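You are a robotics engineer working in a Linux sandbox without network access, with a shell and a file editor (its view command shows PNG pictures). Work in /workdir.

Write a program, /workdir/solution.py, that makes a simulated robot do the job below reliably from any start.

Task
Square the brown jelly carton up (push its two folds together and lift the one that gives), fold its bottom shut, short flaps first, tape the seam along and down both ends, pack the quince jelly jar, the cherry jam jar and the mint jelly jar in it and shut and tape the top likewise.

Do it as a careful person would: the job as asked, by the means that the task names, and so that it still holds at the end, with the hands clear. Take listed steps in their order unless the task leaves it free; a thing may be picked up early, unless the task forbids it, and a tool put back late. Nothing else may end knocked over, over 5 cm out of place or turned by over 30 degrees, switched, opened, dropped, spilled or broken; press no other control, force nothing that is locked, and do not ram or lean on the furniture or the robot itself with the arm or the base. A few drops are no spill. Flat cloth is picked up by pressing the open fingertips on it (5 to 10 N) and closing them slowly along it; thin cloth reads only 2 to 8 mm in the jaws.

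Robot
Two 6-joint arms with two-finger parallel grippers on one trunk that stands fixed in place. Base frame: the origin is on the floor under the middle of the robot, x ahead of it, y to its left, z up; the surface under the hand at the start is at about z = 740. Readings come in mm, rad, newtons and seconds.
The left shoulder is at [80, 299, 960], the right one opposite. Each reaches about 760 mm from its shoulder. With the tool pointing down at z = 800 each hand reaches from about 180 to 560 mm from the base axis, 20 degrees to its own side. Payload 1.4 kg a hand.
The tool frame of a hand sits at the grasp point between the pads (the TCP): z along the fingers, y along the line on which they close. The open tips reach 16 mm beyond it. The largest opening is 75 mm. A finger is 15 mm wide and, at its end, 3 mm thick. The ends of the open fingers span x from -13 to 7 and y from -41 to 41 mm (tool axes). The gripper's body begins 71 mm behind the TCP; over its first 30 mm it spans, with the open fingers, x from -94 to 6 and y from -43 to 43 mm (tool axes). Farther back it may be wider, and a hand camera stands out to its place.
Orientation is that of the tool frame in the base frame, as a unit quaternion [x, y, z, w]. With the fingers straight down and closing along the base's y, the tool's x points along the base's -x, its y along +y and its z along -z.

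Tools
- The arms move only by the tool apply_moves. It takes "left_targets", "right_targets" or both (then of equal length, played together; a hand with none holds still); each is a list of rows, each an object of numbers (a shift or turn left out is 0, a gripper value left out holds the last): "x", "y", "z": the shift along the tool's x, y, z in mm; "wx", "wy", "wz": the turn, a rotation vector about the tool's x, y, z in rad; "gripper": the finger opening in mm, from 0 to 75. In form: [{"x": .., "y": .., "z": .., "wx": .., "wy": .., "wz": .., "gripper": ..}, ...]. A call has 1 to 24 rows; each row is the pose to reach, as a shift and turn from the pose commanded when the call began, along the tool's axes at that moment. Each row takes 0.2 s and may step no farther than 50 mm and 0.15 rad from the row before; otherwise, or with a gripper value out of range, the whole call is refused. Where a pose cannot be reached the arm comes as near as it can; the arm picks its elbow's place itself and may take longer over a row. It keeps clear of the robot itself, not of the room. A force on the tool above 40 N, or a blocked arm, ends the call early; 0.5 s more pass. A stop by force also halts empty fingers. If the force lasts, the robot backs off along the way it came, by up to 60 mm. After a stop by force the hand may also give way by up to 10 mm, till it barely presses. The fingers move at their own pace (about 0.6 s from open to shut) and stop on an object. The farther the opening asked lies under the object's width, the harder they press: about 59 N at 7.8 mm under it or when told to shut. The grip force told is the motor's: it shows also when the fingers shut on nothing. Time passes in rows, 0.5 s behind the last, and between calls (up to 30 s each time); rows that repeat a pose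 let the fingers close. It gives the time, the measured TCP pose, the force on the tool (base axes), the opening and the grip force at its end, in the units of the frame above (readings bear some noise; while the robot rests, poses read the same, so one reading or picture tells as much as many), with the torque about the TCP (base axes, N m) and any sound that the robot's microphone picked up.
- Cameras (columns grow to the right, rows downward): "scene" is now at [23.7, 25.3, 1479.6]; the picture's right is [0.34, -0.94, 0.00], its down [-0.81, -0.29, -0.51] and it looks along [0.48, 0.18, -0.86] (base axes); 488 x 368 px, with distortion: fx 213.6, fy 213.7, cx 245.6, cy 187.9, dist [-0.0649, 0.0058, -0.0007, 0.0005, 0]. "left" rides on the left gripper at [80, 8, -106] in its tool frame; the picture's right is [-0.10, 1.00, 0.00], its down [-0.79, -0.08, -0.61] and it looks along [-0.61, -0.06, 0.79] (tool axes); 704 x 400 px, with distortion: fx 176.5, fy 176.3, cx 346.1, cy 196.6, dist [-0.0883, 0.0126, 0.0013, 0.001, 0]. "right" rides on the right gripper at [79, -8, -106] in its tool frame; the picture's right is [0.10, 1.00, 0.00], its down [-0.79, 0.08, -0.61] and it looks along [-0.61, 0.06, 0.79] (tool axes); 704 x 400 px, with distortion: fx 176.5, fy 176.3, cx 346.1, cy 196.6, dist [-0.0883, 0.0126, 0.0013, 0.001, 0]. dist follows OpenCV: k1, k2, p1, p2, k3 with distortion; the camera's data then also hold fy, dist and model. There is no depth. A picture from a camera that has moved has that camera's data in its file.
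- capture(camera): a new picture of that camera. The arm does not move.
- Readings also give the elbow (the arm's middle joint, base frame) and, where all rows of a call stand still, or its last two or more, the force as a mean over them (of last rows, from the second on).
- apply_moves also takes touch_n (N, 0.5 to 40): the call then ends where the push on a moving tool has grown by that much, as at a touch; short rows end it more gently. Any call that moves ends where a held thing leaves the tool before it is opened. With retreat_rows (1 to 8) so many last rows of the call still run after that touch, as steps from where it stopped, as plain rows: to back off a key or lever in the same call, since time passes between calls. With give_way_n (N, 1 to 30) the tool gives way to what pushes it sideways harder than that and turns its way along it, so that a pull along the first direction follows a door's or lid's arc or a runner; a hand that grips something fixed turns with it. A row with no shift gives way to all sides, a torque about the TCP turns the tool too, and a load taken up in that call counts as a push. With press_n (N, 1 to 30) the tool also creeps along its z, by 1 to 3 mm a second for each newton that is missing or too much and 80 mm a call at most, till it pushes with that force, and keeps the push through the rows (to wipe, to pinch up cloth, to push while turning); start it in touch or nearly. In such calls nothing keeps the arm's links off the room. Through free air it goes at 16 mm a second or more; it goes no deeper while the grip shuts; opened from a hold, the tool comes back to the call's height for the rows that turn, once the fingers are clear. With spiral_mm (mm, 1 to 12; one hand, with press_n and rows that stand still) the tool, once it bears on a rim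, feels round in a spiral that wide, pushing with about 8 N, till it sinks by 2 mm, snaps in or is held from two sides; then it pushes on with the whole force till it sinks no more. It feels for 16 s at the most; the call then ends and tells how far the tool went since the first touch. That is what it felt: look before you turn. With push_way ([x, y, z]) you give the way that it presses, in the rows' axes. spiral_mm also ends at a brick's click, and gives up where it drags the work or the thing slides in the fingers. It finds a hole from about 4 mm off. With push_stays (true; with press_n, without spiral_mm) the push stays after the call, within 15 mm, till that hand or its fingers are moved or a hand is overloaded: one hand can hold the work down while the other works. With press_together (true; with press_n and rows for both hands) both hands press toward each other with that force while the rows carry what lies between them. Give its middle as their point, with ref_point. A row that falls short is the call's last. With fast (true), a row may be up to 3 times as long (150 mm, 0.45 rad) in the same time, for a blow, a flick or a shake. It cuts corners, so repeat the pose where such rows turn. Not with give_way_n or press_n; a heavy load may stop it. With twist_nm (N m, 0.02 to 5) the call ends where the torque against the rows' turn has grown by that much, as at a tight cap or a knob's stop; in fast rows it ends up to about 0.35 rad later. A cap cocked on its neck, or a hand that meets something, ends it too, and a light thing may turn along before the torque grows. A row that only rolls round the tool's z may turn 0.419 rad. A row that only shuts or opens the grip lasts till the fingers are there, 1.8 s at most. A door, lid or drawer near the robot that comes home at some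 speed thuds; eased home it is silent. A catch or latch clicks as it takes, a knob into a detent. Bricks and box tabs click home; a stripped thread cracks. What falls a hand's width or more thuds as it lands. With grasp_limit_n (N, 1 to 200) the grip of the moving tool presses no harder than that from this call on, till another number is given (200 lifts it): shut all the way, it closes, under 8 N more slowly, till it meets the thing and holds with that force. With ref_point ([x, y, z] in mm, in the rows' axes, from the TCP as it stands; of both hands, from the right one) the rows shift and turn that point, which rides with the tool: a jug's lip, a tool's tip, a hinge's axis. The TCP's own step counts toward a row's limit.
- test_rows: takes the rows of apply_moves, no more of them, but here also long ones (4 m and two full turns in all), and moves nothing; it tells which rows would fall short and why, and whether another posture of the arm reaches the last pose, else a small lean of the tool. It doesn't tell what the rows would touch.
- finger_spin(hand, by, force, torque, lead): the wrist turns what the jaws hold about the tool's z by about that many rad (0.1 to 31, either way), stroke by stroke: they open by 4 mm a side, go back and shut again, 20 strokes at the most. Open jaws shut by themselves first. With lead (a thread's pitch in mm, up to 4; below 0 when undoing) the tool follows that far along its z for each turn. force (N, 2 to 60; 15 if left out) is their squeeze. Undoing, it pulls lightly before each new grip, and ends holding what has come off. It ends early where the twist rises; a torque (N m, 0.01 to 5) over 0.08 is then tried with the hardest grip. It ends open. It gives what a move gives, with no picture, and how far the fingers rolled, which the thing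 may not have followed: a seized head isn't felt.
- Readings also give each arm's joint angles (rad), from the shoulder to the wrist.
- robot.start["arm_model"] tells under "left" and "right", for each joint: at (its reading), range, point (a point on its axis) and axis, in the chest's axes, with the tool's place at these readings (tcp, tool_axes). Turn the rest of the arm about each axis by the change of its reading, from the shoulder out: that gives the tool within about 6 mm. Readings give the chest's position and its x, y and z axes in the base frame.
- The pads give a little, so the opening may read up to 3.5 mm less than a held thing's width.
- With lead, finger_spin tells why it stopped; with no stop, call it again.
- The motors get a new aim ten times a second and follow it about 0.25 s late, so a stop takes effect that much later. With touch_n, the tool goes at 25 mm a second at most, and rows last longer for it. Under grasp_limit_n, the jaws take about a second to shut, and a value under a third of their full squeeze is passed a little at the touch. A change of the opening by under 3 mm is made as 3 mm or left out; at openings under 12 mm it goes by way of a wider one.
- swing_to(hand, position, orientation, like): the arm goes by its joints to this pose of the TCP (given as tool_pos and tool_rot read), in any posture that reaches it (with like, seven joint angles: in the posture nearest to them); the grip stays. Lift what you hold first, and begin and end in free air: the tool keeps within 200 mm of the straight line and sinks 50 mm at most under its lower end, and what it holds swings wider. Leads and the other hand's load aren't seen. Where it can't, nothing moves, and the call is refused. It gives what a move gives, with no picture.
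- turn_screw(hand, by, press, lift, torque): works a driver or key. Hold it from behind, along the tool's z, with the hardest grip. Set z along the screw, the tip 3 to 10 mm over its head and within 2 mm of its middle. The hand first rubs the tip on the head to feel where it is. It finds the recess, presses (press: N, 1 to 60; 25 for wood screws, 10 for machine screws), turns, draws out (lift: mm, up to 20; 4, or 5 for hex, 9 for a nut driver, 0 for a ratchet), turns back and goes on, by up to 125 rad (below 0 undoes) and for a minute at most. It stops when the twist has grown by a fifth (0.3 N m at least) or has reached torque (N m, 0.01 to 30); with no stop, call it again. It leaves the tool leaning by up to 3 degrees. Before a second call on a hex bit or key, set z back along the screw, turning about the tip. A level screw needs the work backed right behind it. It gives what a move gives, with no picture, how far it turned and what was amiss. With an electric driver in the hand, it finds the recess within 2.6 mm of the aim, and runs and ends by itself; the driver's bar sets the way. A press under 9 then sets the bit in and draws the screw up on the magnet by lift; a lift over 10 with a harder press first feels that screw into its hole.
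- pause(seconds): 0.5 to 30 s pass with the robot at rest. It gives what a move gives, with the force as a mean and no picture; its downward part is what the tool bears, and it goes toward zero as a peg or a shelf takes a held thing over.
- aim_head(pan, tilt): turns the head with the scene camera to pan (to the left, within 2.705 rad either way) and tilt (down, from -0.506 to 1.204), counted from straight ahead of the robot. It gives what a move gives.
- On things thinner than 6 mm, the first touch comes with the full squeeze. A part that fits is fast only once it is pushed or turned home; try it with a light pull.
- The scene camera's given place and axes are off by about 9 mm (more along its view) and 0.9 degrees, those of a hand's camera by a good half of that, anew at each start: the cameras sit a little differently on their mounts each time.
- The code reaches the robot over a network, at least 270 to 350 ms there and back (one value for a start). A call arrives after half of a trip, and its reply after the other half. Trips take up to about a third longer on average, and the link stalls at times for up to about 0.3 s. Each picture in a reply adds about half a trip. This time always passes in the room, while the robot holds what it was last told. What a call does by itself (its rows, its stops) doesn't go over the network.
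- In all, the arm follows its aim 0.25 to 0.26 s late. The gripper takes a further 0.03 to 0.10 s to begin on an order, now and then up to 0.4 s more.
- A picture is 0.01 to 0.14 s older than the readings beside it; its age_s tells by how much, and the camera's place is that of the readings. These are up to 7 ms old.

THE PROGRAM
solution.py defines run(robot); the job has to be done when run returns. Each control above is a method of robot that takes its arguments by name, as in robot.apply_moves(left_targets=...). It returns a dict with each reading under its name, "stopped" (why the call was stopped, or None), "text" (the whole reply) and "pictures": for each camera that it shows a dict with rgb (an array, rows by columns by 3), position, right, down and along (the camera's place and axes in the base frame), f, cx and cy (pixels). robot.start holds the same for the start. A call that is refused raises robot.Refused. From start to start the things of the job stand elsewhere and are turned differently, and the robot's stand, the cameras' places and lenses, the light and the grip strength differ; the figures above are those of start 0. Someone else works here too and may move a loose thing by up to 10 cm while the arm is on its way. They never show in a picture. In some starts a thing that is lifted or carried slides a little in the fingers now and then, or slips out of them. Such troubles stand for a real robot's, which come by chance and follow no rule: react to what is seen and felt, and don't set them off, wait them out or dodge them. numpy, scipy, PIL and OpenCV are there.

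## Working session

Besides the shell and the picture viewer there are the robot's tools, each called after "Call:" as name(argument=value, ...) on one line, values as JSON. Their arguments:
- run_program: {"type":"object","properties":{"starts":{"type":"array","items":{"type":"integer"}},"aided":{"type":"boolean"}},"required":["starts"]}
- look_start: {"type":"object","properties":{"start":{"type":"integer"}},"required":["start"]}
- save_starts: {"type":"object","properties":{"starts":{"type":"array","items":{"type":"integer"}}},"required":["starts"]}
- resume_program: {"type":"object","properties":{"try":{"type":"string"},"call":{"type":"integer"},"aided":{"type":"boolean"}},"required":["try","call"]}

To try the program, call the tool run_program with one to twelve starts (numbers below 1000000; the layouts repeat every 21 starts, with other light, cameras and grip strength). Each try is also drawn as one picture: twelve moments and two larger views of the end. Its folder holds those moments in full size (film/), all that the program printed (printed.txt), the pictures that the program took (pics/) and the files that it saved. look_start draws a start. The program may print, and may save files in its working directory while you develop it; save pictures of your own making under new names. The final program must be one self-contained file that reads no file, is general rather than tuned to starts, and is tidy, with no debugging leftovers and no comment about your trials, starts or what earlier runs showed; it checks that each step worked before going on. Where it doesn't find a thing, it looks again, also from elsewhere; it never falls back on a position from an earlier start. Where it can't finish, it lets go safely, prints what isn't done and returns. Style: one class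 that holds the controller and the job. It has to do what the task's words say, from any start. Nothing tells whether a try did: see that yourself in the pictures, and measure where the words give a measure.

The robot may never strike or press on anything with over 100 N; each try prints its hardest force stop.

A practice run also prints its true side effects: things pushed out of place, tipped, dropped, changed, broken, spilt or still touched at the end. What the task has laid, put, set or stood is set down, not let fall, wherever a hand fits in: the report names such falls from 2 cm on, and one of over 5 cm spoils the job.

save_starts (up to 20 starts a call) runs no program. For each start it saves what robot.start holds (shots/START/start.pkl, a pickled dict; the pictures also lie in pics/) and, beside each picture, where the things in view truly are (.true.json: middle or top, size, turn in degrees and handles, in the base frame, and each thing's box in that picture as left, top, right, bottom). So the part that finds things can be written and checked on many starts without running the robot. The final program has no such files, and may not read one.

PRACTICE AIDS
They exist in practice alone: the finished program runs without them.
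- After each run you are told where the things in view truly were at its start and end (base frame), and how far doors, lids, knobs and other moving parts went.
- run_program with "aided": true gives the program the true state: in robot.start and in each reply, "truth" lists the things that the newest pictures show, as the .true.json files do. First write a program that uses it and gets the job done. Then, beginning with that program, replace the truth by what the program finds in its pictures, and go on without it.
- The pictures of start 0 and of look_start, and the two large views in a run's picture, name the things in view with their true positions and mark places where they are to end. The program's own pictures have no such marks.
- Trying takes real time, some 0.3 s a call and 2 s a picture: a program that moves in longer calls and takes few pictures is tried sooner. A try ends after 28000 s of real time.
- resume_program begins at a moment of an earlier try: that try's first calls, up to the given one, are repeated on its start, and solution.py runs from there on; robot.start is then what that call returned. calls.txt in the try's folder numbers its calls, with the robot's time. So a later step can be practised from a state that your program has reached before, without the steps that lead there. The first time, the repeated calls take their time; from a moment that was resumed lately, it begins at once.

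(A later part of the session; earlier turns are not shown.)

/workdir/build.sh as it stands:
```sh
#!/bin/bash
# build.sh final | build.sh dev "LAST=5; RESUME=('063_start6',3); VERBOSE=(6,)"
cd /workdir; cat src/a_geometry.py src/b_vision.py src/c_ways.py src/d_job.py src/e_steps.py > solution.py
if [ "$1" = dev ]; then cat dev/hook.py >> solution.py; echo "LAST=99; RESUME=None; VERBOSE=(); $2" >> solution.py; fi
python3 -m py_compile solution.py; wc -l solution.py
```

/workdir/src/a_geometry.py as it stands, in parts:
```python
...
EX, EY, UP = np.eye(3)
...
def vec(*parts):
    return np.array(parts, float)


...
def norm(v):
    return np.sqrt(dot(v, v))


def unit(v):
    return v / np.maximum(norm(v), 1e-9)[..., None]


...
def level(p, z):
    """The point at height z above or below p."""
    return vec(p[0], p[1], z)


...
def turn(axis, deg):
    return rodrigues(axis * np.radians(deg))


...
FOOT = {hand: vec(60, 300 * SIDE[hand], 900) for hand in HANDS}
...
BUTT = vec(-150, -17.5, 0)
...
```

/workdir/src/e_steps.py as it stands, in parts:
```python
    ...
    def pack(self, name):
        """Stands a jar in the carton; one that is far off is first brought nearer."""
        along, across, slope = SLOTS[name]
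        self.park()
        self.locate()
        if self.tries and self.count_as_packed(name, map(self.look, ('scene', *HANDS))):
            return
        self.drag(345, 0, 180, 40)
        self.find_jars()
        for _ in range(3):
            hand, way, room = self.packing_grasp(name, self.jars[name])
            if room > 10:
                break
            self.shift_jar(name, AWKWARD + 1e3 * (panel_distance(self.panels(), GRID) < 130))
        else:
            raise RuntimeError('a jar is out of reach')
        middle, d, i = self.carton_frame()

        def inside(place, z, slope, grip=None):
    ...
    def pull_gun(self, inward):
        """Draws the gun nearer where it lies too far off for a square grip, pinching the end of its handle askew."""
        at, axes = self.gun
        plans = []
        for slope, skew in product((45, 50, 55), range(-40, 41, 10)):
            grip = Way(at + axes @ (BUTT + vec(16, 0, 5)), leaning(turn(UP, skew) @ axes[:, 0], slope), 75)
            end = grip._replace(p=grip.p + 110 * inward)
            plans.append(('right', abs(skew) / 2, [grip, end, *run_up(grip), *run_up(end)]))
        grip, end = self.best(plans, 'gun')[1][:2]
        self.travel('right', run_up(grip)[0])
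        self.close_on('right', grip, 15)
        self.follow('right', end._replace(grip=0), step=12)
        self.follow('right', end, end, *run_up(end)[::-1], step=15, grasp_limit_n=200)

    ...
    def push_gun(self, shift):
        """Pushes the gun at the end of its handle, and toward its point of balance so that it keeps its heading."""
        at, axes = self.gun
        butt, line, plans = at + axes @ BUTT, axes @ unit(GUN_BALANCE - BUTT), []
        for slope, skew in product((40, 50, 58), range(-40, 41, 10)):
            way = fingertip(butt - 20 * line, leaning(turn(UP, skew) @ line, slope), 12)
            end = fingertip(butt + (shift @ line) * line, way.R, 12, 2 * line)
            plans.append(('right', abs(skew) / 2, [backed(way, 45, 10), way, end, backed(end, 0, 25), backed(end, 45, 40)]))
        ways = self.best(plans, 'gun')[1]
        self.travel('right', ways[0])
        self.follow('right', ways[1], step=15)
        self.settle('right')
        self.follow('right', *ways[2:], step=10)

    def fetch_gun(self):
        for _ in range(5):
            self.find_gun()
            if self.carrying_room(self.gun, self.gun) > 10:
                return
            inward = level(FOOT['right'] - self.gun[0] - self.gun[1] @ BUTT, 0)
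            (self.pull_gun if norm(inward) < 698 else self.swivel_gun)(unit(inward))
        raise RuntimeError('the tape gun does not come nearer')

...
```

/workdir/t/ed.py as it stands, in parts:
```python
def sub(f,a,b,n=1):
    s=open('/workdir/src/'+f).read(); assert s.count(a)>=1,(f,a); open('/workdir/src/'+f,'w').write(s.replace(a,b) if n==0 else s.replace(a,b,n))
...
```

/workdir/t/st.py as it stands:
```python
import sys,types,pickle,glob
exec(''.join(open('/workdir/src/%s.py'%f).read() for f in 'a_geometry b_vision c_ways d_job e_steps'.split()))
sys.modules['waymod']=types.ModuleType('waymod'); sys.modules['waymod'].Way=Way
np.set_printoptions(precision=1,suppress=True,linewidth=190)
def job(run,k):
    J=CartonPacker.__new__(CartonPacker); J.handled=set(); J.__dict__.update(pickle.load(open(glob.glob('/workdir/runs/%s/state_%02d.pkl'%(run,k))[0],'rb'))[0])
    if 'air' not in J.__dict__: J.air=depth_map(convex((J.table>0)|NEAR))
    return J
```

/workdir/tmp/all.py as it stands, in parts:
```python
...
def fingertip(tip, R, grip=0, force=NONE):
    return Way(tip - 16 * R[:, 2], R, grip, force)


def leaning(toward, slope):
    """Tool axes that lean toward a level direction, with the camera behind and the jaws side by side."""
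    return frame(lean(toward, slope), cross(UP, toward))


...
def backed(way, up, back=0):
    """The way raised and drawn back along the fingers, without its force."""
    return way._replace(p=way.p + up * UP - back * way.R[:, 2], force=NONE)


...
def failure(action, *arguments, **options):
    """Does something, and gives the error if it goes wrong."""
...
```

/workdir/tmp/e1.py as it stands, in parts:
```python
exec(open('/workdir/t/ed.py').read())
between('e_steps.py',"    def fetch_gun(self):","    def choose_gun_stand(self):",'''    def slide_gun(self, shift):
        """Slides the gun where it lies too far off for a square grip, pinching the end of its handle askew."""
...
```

Call:
run_program(starts=[10,31], aided=true)

```text
start 10: the program crashed; ended at 0 s after 0 calls; force stops 0; side effects: none; picture: runs/086_start10/film.png
truly, at the start (base frame, mm): quince jelly jar middle [367.0, 50.0, 776.0], turned 95.0 degrees; brown jelly carton inside top [463.0, 188.0, 818.0], turned -62.0 degrees; cherry jam jar middle [517.0, 378.0, 776.0], turned -54.0 degrees; mint jelly jar middle [451.0, -70.0, 776.0], turned 66.0 degrees; brown jelly carton left bottom flap middle [411.0, 200.0, 748.0], turned to 0.0 degrees (shut 90.0, open 0.0); brown jelly carton left wall middle [486.0, 239.0, 748.0], turned to 2.0 degrees (shut 90.0, open 0.0); brown jelly carton front bottom flap middle [424.0, 167.0, 742.0], turned to 0.0 degrees (shut 90.0, open 0.0); brown jelly carton back bottom flap middle [494.0, 34.0, 751.0], turned to 0.0 degrees (shut 90.0, open 0.0); brown jelly carton left top flap middle [561.0, 279.0, 748.0], turned to 0.0 degrees (shut 90.0, open 0.0); brown jelly carton back wall middle [572.0, 76.0, 751.0], turned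 to 178.0 degrees (shut 90.0, open 0.0)
truly, at the end (base frame, mm): quince jelly jar middle [367.0, 50.0, 776.0], turned 95.0 degrees; brown jelly carton inside top [463.0, 188.0, 818.0], turned -62.0 degrees; cherry jam jar middle [517.0, 378.0, 776.0], turned -54.0 degrees; mint jelly jar middle [451.0, -70.0, 776.0], turned 66.0 degrees; brown jelly carton left bottom flap middle [411.0, 200.0, 748.0], turned to 0.0 degrees (shut 90.0, open 0.0); brown jelly carton left wall middle [486.0, 239.0, 748.0], turned to 2.0 degrees (shut 90.0, open 0.0); brown jelly carton front bottom flap middle [424.0, 167.0, 742.0], turned to 0.0 degrees (shut 90.0, open 0.0); brown jelly carton back bottom flap middle [494.0, 34.0, 751.0], turned to 0.0 degrees (shut 90.0, open 0.0); brown jelly carton left top flap middle [561.0, 279.0, 748.0], turned to 0.0 degrees (shut 90.0, open 0.0); brown jelly carton back wall middle [572.0, 76.0, 751.0], turned to 178.0 degrees (shut 90.0, open 0.0)
truly, parts that move: brown jelly carton left bottom flap turns from 90 (shut) to 0 (open) degrees: 0 at the start, 0 to 0 on the way, 0 at the end; brown jelly carton left wall turns from 90 (shut) to 0 (open) degrees: 2 at the start, 2 to 2 on the way, 2 at the end; brown jelly carton front bottom flap turns from 90 (shut) to 0 (open) degrees: 0 at the start, 0 to 0 on the way, 0 at the end; brown jelly carton back bottom flap turns from 90 (shut) to 0 (open) degrees: 0 at the start, 0 to 0 on the way, 0 at the end; brown jelly carton left top flap turns from 90 (shut) to 0 (open) degrees: 0 at the start, 0 to 0 on the way, 0 at the end; brown jelly carton back wall turns from 90 (shut) to 0 (open) degrees: 178 at the start, 178 to 178 on the way, 178 at the end
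Traceback (most recent call last):
  File "solution.py", line 2303, in run
    job.work(first, LAST)
    ~~~~~~~~^^^^^^^^^^^^^
  File "solution.py", line 2269, in work
    trouble = self.attempt(*step)
  File "solution.py", line 2275, in attempt
    pickle.dump(({k: v for k, v in self.__dict__.items() if k != 'robot'}, self.robot.n), open('state_%02d.pkl' % self.index, 'wb'))
    ~~~~~~~~~~~^^^^^^^^^^^^^^^^^^^^^^^^^^^^^^^^^^^^^^^^^^^^^^^^^^^^^^^^^^^^^^^^^^^^^^^^^^^^^^^^^^^^^^^^^^^^^^^^^^^^^^^^^^^^^^^^^^^^^
_pickle.PicklingError: Can't pickle <function <lambda> at 0x7f4c38b6a2a0>: import of module '<run_path>' failed

start 31: the program crashed; ended at 0 s after 0 calls; force stops 0; side effects: none; picture: runs/086_start31/film.png
truly, at the start (base frame, mm): quince jelly jar middle [367.0, 50.0, 776.0], turned 95.0 degrees; brown jelly carton inside top [463.0, 188.0, 818.0], turned -62.0 degrees; cherry jam jar middle [517.0, 378.0, 776.0], turned -54.0 degrees; mint jelly jar middle [451.0, -70.0, 776.0], turned 66.0 degrees; brown jelly carton left bottom flap middle [411.0, 200.0, 748.0], turned to 0.0 degrees (shut 90.0, open 0.0); brown jelly carton back bottom flap middle [494.0, 34.0, 751.0], turned to 0.0 degrees (shut 90.0, open 0.0); brown jelly carton front bottom flap middle [424.0, 167.0, 742.0], turned to 0.0 degrees (shut 90.0, open 0.0); brown jelly carton left wall middle [486.0, 239.0, 748.0], turned to 2.0 degrees (shut 90.0, open 0.0); brown jelly carton back wall middle [572.0, 76.0, 751.0], turned to 178.0 degrees (shut 90.0, open 0.0); brown jelly carton left top flap middle [561.0, 279.0, 748.0], turned to 0.0 degrees (shut 90.0, open 0.0)
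truly, at the end (base frame, mm): quince jelly jar middle [367.0, 50.0, 776.0], turned 95.0 degrees; brown jelly carton inside top [463.0, 188.0, 818.0], turned -62.0 degrees; cherry jam jar middle [517.0, 378.0, 776.0], turned -54.0 degrees; mint jelly jar middle [451.0, -70.0, 776.0], turned 66.0 degrees; brown jelly carton left bottom flap middle [411.0, 200.0, 748.0], turned to 0.0 degrees (shut 90.0, open 0.0); brown jelly carton back bottom flap middle [494.0, 34.0, 751.0], turned to 0.0 degrees (shut 90.0, open 0.0); brown jelly carton front bottom flap middle [424.0, 167.0, 742.0], turned to 0.0 degrees (shut 90.0, open 0.0); brown jelly carton left wall middle [486.0, 239.0, 748.0], turned to 2.0 degrees (shut 90.0, open 0.0); brown jelly carton back wall middle [572.0, 76.0, 751.0], turned to 178.0 degrees (shut 90.0, open 0.0); brown jelly carton left top flap middle [561.0, 279.0, 748.0], turned to 0.0 degrees (shut 90.0, open 0.0)
truly, parts that move: brown jelly carton left bottom flap turns from 90 (shut) to 0 (open) degrees: 0 at the start, 0 to 0 on the way, 0 at the end; brown jelly carton back bottom flap turns from 90 (shut) to 0 (open) degrees: 0 at the start, 0 to 0 on the way, 0 at the end; brown jelly carton front bottom flap turns from 90 (shut) to 0 (open) degrees: 0 at the start, 0 to 0 on the way, 0 at the end; brown jelly carton left wall turns from 90 (shut) to 0 (open) degrees: 2 at the start, 2 to 2 on the way, 2 at the end; brown jelly carton back wall turns from 90 (shut) to 0 (open) degrees: 178 at the start, 178 to 178 on the way, 178 at the end; brown jelly carton left top flap turns from 90 (shut) to 0 (open) degrees: 0 at the start, 0 to 0 on the way, 0 at the end
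Traceback (most recent call last):
  File "solution.py", line 2303, in run
    job.work(first, LAST)
    ~~~~~~~~^^^^^^^^^^^^^
  File "solution.py", line 2269, in work
    trouble = self.attempt(*step)
  File "solution.py", line 2275, in attempt
    pickle.dump(({k: v for k, v in self.__dict__.items() if k != 'robot'}, self.robot.n), open('state_%02d.pkl' % self.index, 'wb'))
    ~~~~~~~~~~~^^^^^^^^^^^^^^^^^^^^^^^^^^^^^^^^^^^^^^^^^^^^^^^^^^^^^^^^^^^^^^^^^^^^^^^^^^^^^^^^^^^^^^^^^^^^^^^^^^^^^^^^^^^^^^^^^^^^^
_pickle.PicklingError: Can't pickle <function <lambda> at 0x7f0289e962a0>: import of module '<run_path>' failed
```

```bash
cd /workdir; for s in 10 31; do echo "--- $s"; sed -n '/== 2/,$p' runs/086_start$s/log.txt | cut -c1-150 | sed 's/ true .*//' | grep -v "\[ *280. -430" | head -70; done
```

```text
--- 10
--- 31
```

```bash
cd /workdir && ./build.sh dev "VERBOSE=(3,4); PRE='''Dev.steps=lambda job: (lambda s: s[:4]+s[-2:])(CartonPacker.steps(job))'''"
```

```text
2312 solution.py
```

Call:
run_program(starts=[10,31], aided=true)

```text
start 10: the program ran to its end; ended at 221 s after 115 calls; force stops 0; side effects: none; picture: runs/087_start10/film.png
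truly, at the start (base frame, mm): quince jelly jar middle [367.0, 50.0, 776.0], turned 95.0 degrees; brown jelly carton inside top [463.0, 188.0, 818.0], turned -62.0 degrees; cherry jam jar middle [517.0, 378.0, 776.0], turned -54.0 degrees; mint jelly jar middle [451.0, -70.0, 776.0], turned 66.0 degrees; brown jelly carton left bottom flap middle [411.0, 200.0, 748.0], turned to 0.0 degrees (shut 90.0, open 0.0); brown jelly carton left wall middle [486.0, 239.0, 748.0], turned to 2.0 degrees (shut 90.0, open 0.0); brown jelly carton front bottom flap middle [424.0, 167.0, 742.0], turned to 0.0 degrees (shut 90.0, open 0.0); brown jelly carton back bottom flap middle [494.0, 34.0, 751.0], turned to 0.0 degrees (shut 90.0, open 0.0); brown jelly carton left top flap middle [561.0, 279.0, 748.0], turned to 0.0 degrees (shut 90.0, open 0.0); brown jelly carton back wall middle [572.0, 76.0, 751.0], turned to 178.0 degrees (shut 90.0, open 0.0)
truly, at the end (base frame, mm): brown jelly carton middle [502.0, 208.0, 742.0], turned -62.0 degrees; quince jelly jar middle [367.0, 50.0, 776.0], turned 95.0 degrees; brown jelly carton inside top [463.0, 188.0, 818.0], turned -62.0 degrees; cherry jam jar middle [517.0, 378.0, 776.0], turned -54.0 degrees; mint jelly jar middle [451.0, -70.0, 776.0], turned 66.0 degrees; brown jelly carton left bottom flap middle [411.0, 200.0, 748.0], turned to 0.0 degrees (shut 90.0, open 0.0); brown jelly carton left wall middle [486.0, 239.0, 748.0], turned to 2.0 degrees (shut 90.0, open 0.0); brown jelly carton front bottom flap middle [424.0, 167.0, 742.0], turned to 0.0 degrees (shut 90.0, open 0.0); brown jelly carton left top flap middle [561.0, 279.0, 748.0], turned to 0.0 degrees (shut 90.0, open 0.0)
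truly, parts that move: brown jelly carton left bottom flap turns from 90 (shut) to 0 (open) degrees: 0 at the start, 0 to 0 on the way, 0 at the end; brown jelly carton left wall turns from 90 (shut) to 0 (open) degrees: 2 at the start, 2 to 2 on the way, 2 at the end; brown jelly carton front bottom flap turns from 90 (shut) to 0 (open) degrees: 0 at the start, 0 to 0 on the way, 0 at the end; brown jelly carton back bottom flap turns from 90 (shut) to 0 (open) degrees: 0 at the start, 0 to 0 on the way, 0 at the end; brown jelly carton left top flap turns from 90 (shut) to 0 (open) degrees: 0 at the start, 0 to 0 on the way, 0 at the end; brown jelly carton back wall turns from 90 (shut) to 0 (open) degrees: 178 at the start, 178 to 178 on the way, 178 at the end; brown jelly carton back top flap turns from 90 (shut) to 0 (open) degrees: 0 at the start, 0 to 0 on the way, 0 at the end; brown jelly carton front top flap turns from 90 (shut) to 0 (open) degrees: 0 at the start, 0 to 0 on the way, 0 at the end

start 31: the program ran to its end; ended at 272 s after 138 calls; force stops 0; side effects: none; picture: runs/087_start31/film.png
truly, at the start (base frame, mm): quince jelly jar middle [367.0, 50.0, 776.0], turned 95.0 degrees; brown jelly carton inside top [463.0, 188.0, 818.0], turned -62.0 degrees; cherry jam jar middle [517.0, 378.0, 776.0], turned -54.0 degrees; mint jelly jar middle [451.0, -70.0, 776.0], turned 66.0 degrees; brown jelly carton left bottom flap middle [411.0, 200.0, 748.0], turned to 0.0 degrees (shut 90.0, open 0.0); brown jelly carton back bottom flap middle [494.0, 34.0, 751.0], turned to 0.0 degrees (shut 90.0, open 0.0); brown jelly carton front bottom flap middle [424.0, 167.0, 742.0], turned to 0.0 degrees (shut 90.0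, open 0.0); brown jelly carton left wall middle [486.0, 239.0, 748.0], turned to 2.0 degrees (shut 90.0, open 0.0); brown jelly carton back wall middle [572.0, 76.0, 751.0], turned to 178.0 degrees (shut 90.0, open 0.0); brown jelly carton left top flap middle [561.0, 279.0, 748.0], turned to 0.0 degrees (shut 90.0, open 0.0)
truly, at the end (base frame, mm): quince jelly jar middle [367.0, 50.0, 776.0], turned 95.0 degrees; brown jelly carton inside top [463.0, 188.0, 818.0], turned -62.0 degrees; cherry jam jar middle [517.0, 378.0, 776.0], turned -54.0 degrees; mint jelly jar middle [451.0, -70.0, 776.0], turned 66.0 degrees; brown jelly carton left bottom flap middle [411.0, 200.0, 748.0], turned to 0.0 degrees (shut 90.0, open 0.0); brown jelly carton left wall middle [486.0, 239.0, 748.0], turned to 2.0 degrees (shut 90.0, open 0.0); brown jelly carton front bottom flap middle [424.0, 167.0, 742.0], turned to 0.0 degrees (shut 90.0, open 0.0); brown jelly carton left top flap middle [561.0, 279.0, 748.0], turned to 0.0 degrees (shut 90.0, open 0.0)
truly, parts that move: brown jelly carton left bottom flap turns from 90 (shut) to 0 (open) degrees: 0 at the start, 0 to 0 on the way, 0 at the end; brown jelly carton back bottom flap turns from 90 (shut) to 0 (open) degrees: 0 at the start, 0 to 0 on the way, 0 at the end; brown jelly carton front bottom flap turns from 90 (shut) to 0 (open) degrees: 0 at the start, 0 to 0 on the way, 0 at the end; brown jelly carton left wall turns from 90 (shut) to 0 (open) degrees: 2 at the start, 2 to 2 on the way, 2 at the end; brown jelly carton back wall turns from 90 (shut) to 0 (open) degrees: 178 at the start, 178 to 178 on the way, 178 at the end; brown jelly carton left top flap turns from 90 (shut) to 0 (open) degrees: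 0 at the start, 0 to 0 on the way, 0 at the end; brown jelly carton back top flap turns from 90 (shut) to 0 (open) degrees: 0 at the start, 0 to 0 on the way, 0 at the end; brown jelly carton front top flap turns from 90 (shut) to 0 (open) degrees: 0 at the start, 0 to 0 on the way, 0 at the end
Not done put the tape gun back no hand reaches there
```

```bash
cd /workdir; for s in 10 31; do echo "--- $s"; sed -n '/== 2/,$p' runs/087_start$s/log.txt | cut -c1-150 | sed 's/ true .*//' | grep -v "\[ *280. -430" | head -70; done
```

```text
--- 10
== 2 find the jars and the tape gun call 62 t=116 cpu=6
  #63 gun [ 874. -128.  769.] 54 1 | mint[451 -70 776]
  #71 jars quin[367.2  43.6] cher[518.5 367.8] mint[448.6 -76.5] | quin[367  50 776] cher[517 378 776] mint[451 -70 776]
  site [20.  0.  0.]
== 3 find a place for the tape gun call 71 t=127 cpu=7
    #73 r [ 779. -250.  820.] lag [-1.  0.  1.]
    #74 r [ 792. -252.  788.] lag [-1. -3. -0.]
    #75 r [ 730. -221.  823.] lag [ 0.  1. -5.]
  #77 gun [ 877. -150.  769.] 23 1 | mint[451 -70 776]
    #78 r [ 708. -230.  846.] lag [-2. -5.  4.]
    #79 r [ 719. -228.  804.] lag [-3. -2.  1.]
    #80 r [ 719. -228.  804.] lag [ 1. -1.  1.]
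    #81 r [ 760. -218.  774.] lag [-0. -1.  3.]
    #82 r [ 760. -218.  774.] lag [-2.  5.  2.]
    #83 r [ 651. -230.  774.] lag [8. 5. 4.]
    #84 r [ 599. -242.  846.] lag [ 6.  3. -2.]
  #86 gun [ 790. -176.  769.] 14 1 | mint[451 -70 776]
== 4 make room call 86 t=165 cpu=8
    #87 r [ 628. -235.  845.] lag [-1. -1.  1.]
  #90 pick right [ 670.1 -217.9  764. ] z [0.69, 0.15, -0.71] | quin[367  50 776] cher[517 378 776] mint[451 -70 776] blue[ 794 -166  769]y14
    #91 r [ 634. -226.  801.] lag [0. 0. 3.]
    #92 r [ 634. -226.  801.] lag [-2. -1.  0.]
    #93 r [ 670. -218.  764.] lag [-0. -1. -0.]
    #94 r [ 670. -218.  764.] lag [-0. -2.  0.]
    #95 r [ 670. -218.  799.] lag [ 2.  1. -2.]
    width 21.6
    #96 r [ 685. -284.  799.] lag [ 3.  1. 11.]
  #96 release right [ 684.7 -283.9  764. ] width 21.8
    #97 r [ 685. -284.  778.] lag [14. -1. 26.]
    #98 r [ 685. -284.  764.] lag [15.  1. 21.]
    #99 r [ 685. -284.  764.] lag [ 9. -1. 13.]
    #100 r [ 647. -311.  845.] lag [-0.  2.  2.]
  #102 gun [ 790. -202.  769.] 35 1 | mint[451 -70 776]
    #103 r [ 643. -327.  828.] lag [-0. -4.  5.]
    #104 r [ 650. -323.  777.] lag [-1. -1.  0.]
    #105 r [ 650. -323.  777.] lag [-0. -2.  2.]
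    #107 r [ 720. -252.  844.] lag [ 1.  2. -5.]
  #109 gun [ 834. -169.  769.] 42 1 | mint[451 -70 776]
    #110 r [ 700. -305.  828.] lag [-1. -5.  2.]
    #111 r [ 708. -302.  777.] lag [-2. -2.  2.]
    #112 r [ 708. -302.  777.] lag [-1. -1.  1.]
    #113 r [ 727. -254.  844.] lag [ 0.  4. -4.]
  #115 gun [ 862. -145.  769.] 48 1 | mint[451 -70 776]
== 5 lay the tape gun ready call 115 t=221 cpu=10
== END call 115 t=221
--- 31
== 2 find the jars and the tape gun call 59 t=118 cpu=5
  #60 gun [ 885. -114.  769.] 55 1 | mint[451 -70 776]
  #64 jars quin[374.2  54.1] cher[523. 380.] mint[449.6 -64.8] | quin[367  50 776] cher[517 378 776] mint[451 -70 776]
  site [20. 20.  0.]
== 3 find a place for the tape gun call 64 t=122 cpu=6
    #65 r [ 791. -236.  820.] lag [-0. -1.  3.]
    #66 r [ 804. -238.  788.] lag [-0. -1. -2.]
    #67 r [ 741. -208.  823.] lag [ 0.  0. -5.]
  #69 gun [ 888. -134.  769.] 22 1 | mint[451 -70 776]
    #70 r [ 739. -214.  823.] lag [-3. -2. -3.]
    #71 r [ 750. -209.  790.] lag [-1. -1. -2.]
    #72 r [ 708. -154.  825.] lag [ 0. -3. -2.]
  #74 gun [ 882. -137.  769.] 22 1 | mint[451 -70 776]
TROUBLE #74 no hand reaches there ['choose_gun_stand:1933', 'fetch_gun:1928', 'pull_gun:1889', 'best:1597']
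TROUBLE #77 no hand reaches there ['choose_gun_stand:1933', 'fetch_gun:1928', 'pull_gun:1889', 'best:1597']
    #81 r [ 712. -214.  846.] lag [ 2. -2.  4.]
    #82 r [ 723. -212.  804.] lag [ 1. -1.  3.]
    #83 r [ 723. -212.  804.] lag [ 2. -2.  2.]
    #84 r [ 764. -203.  774.] lag [-2. -5.  1.]
    #85 r [ 764. -203.  774.] lag [-6.  3. -5.]
    #86 r [ 655. -218.  774.] lag [-0.  1. -4.]
    #87 r [ 603. -229.  846.] lag [-1.  0. -3.]
  #89 gun [ 786. -163.  769.] 13 1 | mint[451 -70 776]
== 4 make room call 89 t=186 cpu=8
    #90 r [ 623. -217.  845.] lag [-3. -1. -0.]
  #93 pick right [ 666.1 -204.   764. ] z [0.69, 0.14, -0.71] | quin[367  50 776] cher[517 378 776] mint[451 -70 776] blue[ 779 -167  769]y13
    #94 r [ 630. -211.  801.] lag [-2. -1.  1.]
    #95 r [ 630. -211.  801.] lag [-1.  1. -0.]
    #96 r [ 666. -204.  764.] lag [0. 1. 3.]
    #97 r [ 666. -204.  764.] lag [ 0. -1.  2.]
    #98 r [ 666. -204.  799.] lag [ 5. -1.  0.]
    width 22.0
    #99 r [ 698. -272.  799.] lag [4. 1. 3.]
  #99 release right [ 697.9 -272.2  764. ] width 22.0
    #100 r [ 698. -272.  778.] lag [11.  1. 20.]
    #101 r [ 698. -272.  764.] lag [14. -1. 17.]
    #102 r [ 698. -272.  764.] lag [ 3. -0.  6.]
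    #103 r [ 661. -299.  845.] lag [5. 1. 0.]
  #105 gun [ 801. -183.  769.] 38 1 | mint[451 -70 776]
    #106 r [ 660. -314.  828.] lag [-2. -3.  1.]
    #107 r [ 668. -310.  777.] lag [-2. -0.  1.]
    #108 r [ 668. -310.  777.] lag [ 0. -2.  1.]
    #110 r [ 728. -233.  844.] lag [ 2.  2. -3.]
  #112 gun [ 828. -165.  769.] 45 1 | mint[451 -70 776]
    #113 r [ 699. -303.  828.] lag [ 3. -1. -1.]
    #114 r [ 708. -301.  777.] lag [-1. -1.  2.]
    #115 r [ 708. -301.  777.] lag [ 0. -2.  1.]
    #116 r [ 734. -233.  844.] lag [ 2.  4. -5.]
  #118 gun [ 852. -143.  769.] 51 1 | mint[451 -70 776]
TROUBLE #118 no hand reaches there ['return_gun:1995', 'push_gun:1916', 'best:1597']
TROUBLE #121 no hand reaches there ['return_gun:1995', 'push_gun:1916', 'best:1597']
TROUBLE #124 no hand reaches there ['return_gun:1995', 'push_gun:1916', 'best:1597']
TROUBLE #127 no hand reaches there ['return_gun:1995', 'push_gun:1916', 'best:1597']
TROUBLE #130 no hand reaches there ['return_gun:1995', 'push_gun:1916', 'best:1597']
TROUBLE #133 no hand reaches there ['return_gun:1995', 'push_gun:1916', 'best:1597']
TROUBLE #136 no hand reaches there ['return_gun:1995', 'push_gun:1916', 'best:1597']
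== END call 138 t=272
```

```bash
cd /workdir && python3 - <<'E'
exec(open('/workdir/t/ed.py').read())
sub('e_steps.py',"BUTT + vec(16, 0, 5)","BUTT + vec(11, 0, 5)")
sub('e_steps.py',"norm(inward) < 698","norm(inward) < 703")
sub('e_steps.py',"""        for slope, skew in product((40, 50, 58), range(-40, 41, 10)):
            way = fingertip(butt - 20 * line, leaning(turn(UP, skew) @ line, slope), 12)
            end = fingertip(butt + (shift @ line) * line, way.R, 12, 2 * line)
            plans.append(('right', abs(skew) / 2, [backed(way, 45, 10), way, end, backed(end, 0, 25), backed(end, 45, 40)]))""",
"""        for slope, skew, share in product((40, 50, 58), range(-50, 41, 10), (1, 0.7, 0.45)):
            way = fingertip(butt - 20 * line, leaning(turn(UP, skew) @ line, slope), 12)
            end = fingertip(butt + share * min(shift @ line, 65) * line, way.R, 12, 2 * line)
            ways = [backed(way, 45, 10), way, end, backed(end, 0, 25), backed(end, 45, 40)]
            plans.append(('right', abs(skew) / 2 - 60 * share, ways))""")
sub('e_steps.py',"""        for _ in range(3):
            if norm(self.gun_home[0] - self.gun[0]) < 36:""","""        for _ in range(5):
            if norm(self.gun_home[0] - self.gun[0]) < 36:""")
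E
cat > tmp/k3.py <<'E'
__name__='x'; exec(open('/workdir/t/st.py').read())
J=job('085_start31',3); home=J.gun
J.travel=lambda h,w: print('  travel',w.p,w.R[:,2].round(2)); J.follow=lambda h,*w,**k: print('  follow',[x.p.round().tolist() for x in w]); J.settle=lambda h:0; J.close_on=lambda *a:0
for g in ((852,-143,51),(828,-165,45),(801,-183,38)):
    J.gun=(level(g,769),turn(UP,g[2])); print(g,failure(J.push_gun,home[0]-J.gun[0]))
for g in ((888,-134,22),(882,-137,22)):
    J.gun=(level(g,769),turn(UP,g[2])); i=level(FOOT['right']-J.gun[0]-J.gun[1]@BUTT,0); print(g,norm(i),failure(J.pull_gun,unit(i)))
E
python3 tmp/k3.py
```

```text
  travel [ 738.8 -290.7  827.8] [ 0.8  0.1 -0.5]
  follow [[747.0, -289.0, 777.0]]
  follow [[773.0, -248.0, 777.0], [752.0, -251.0, 791.0], [740.0, -252.0, 844.0]]
(852, -143, 51) None
  travel [ 701.6 -307.5  827.8] [ 0.8  0.3 -0.5]
  follow [[709.0, -304.0, 777.0]]
  follow [[762.0, -237.0, 777.0], [742.0, -245.0, 791.0], [730.0, -250.0, 844.0]]
(828, -165, 45) None
  travel [ 660.2 -308.5  830.7] [ 0.7  0.2 -0.6]
  follow [[668.0, -307.0, 779.0]]
  follow [[728.0, -246.0, 779.0], [709.0, -251.0, 795.0], [698.0, -254.0, 850.0]]
(801, -183, 38) None
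(888, -134, 22) 701.7460602352234 no hand reaches there
  travel [ 707.6 -216.4  846.3] [ 0.8  0.2 -0.6]
  follow [[651.0, -220.0, 774.0]]
  follow [[651.0, -220.0, 774.0], [651.0, -220.0, 774.0], [609.0, -228.0, 804.0], [599.0, -231.0, 846.0]]
(882, -137, 22) 695.4029744314188 None
```

```bash
cd /workdir && sed -i 's/norm(inward) < 703/norm(inward) < 698/' src/e_steps.py && python3 t/dryall.py 6 | tail -3; rm -rf src_088; cp -r src src_088; ./build.sh dev "VERBOSE=(3,7,10,16)"
```

```text
#### 6 [ 459.5  -47.4 -104. ] {'quince': [517.0, 249.0], 'cherry': [635.0, -6.0], 'mint': [336.0, -267.0]} [539.0, -406.0, 769.0] 10.0
stand (array([ 460., -520.,  769.]), np.float64(30.0))
 time 777
2313 solution.py
```

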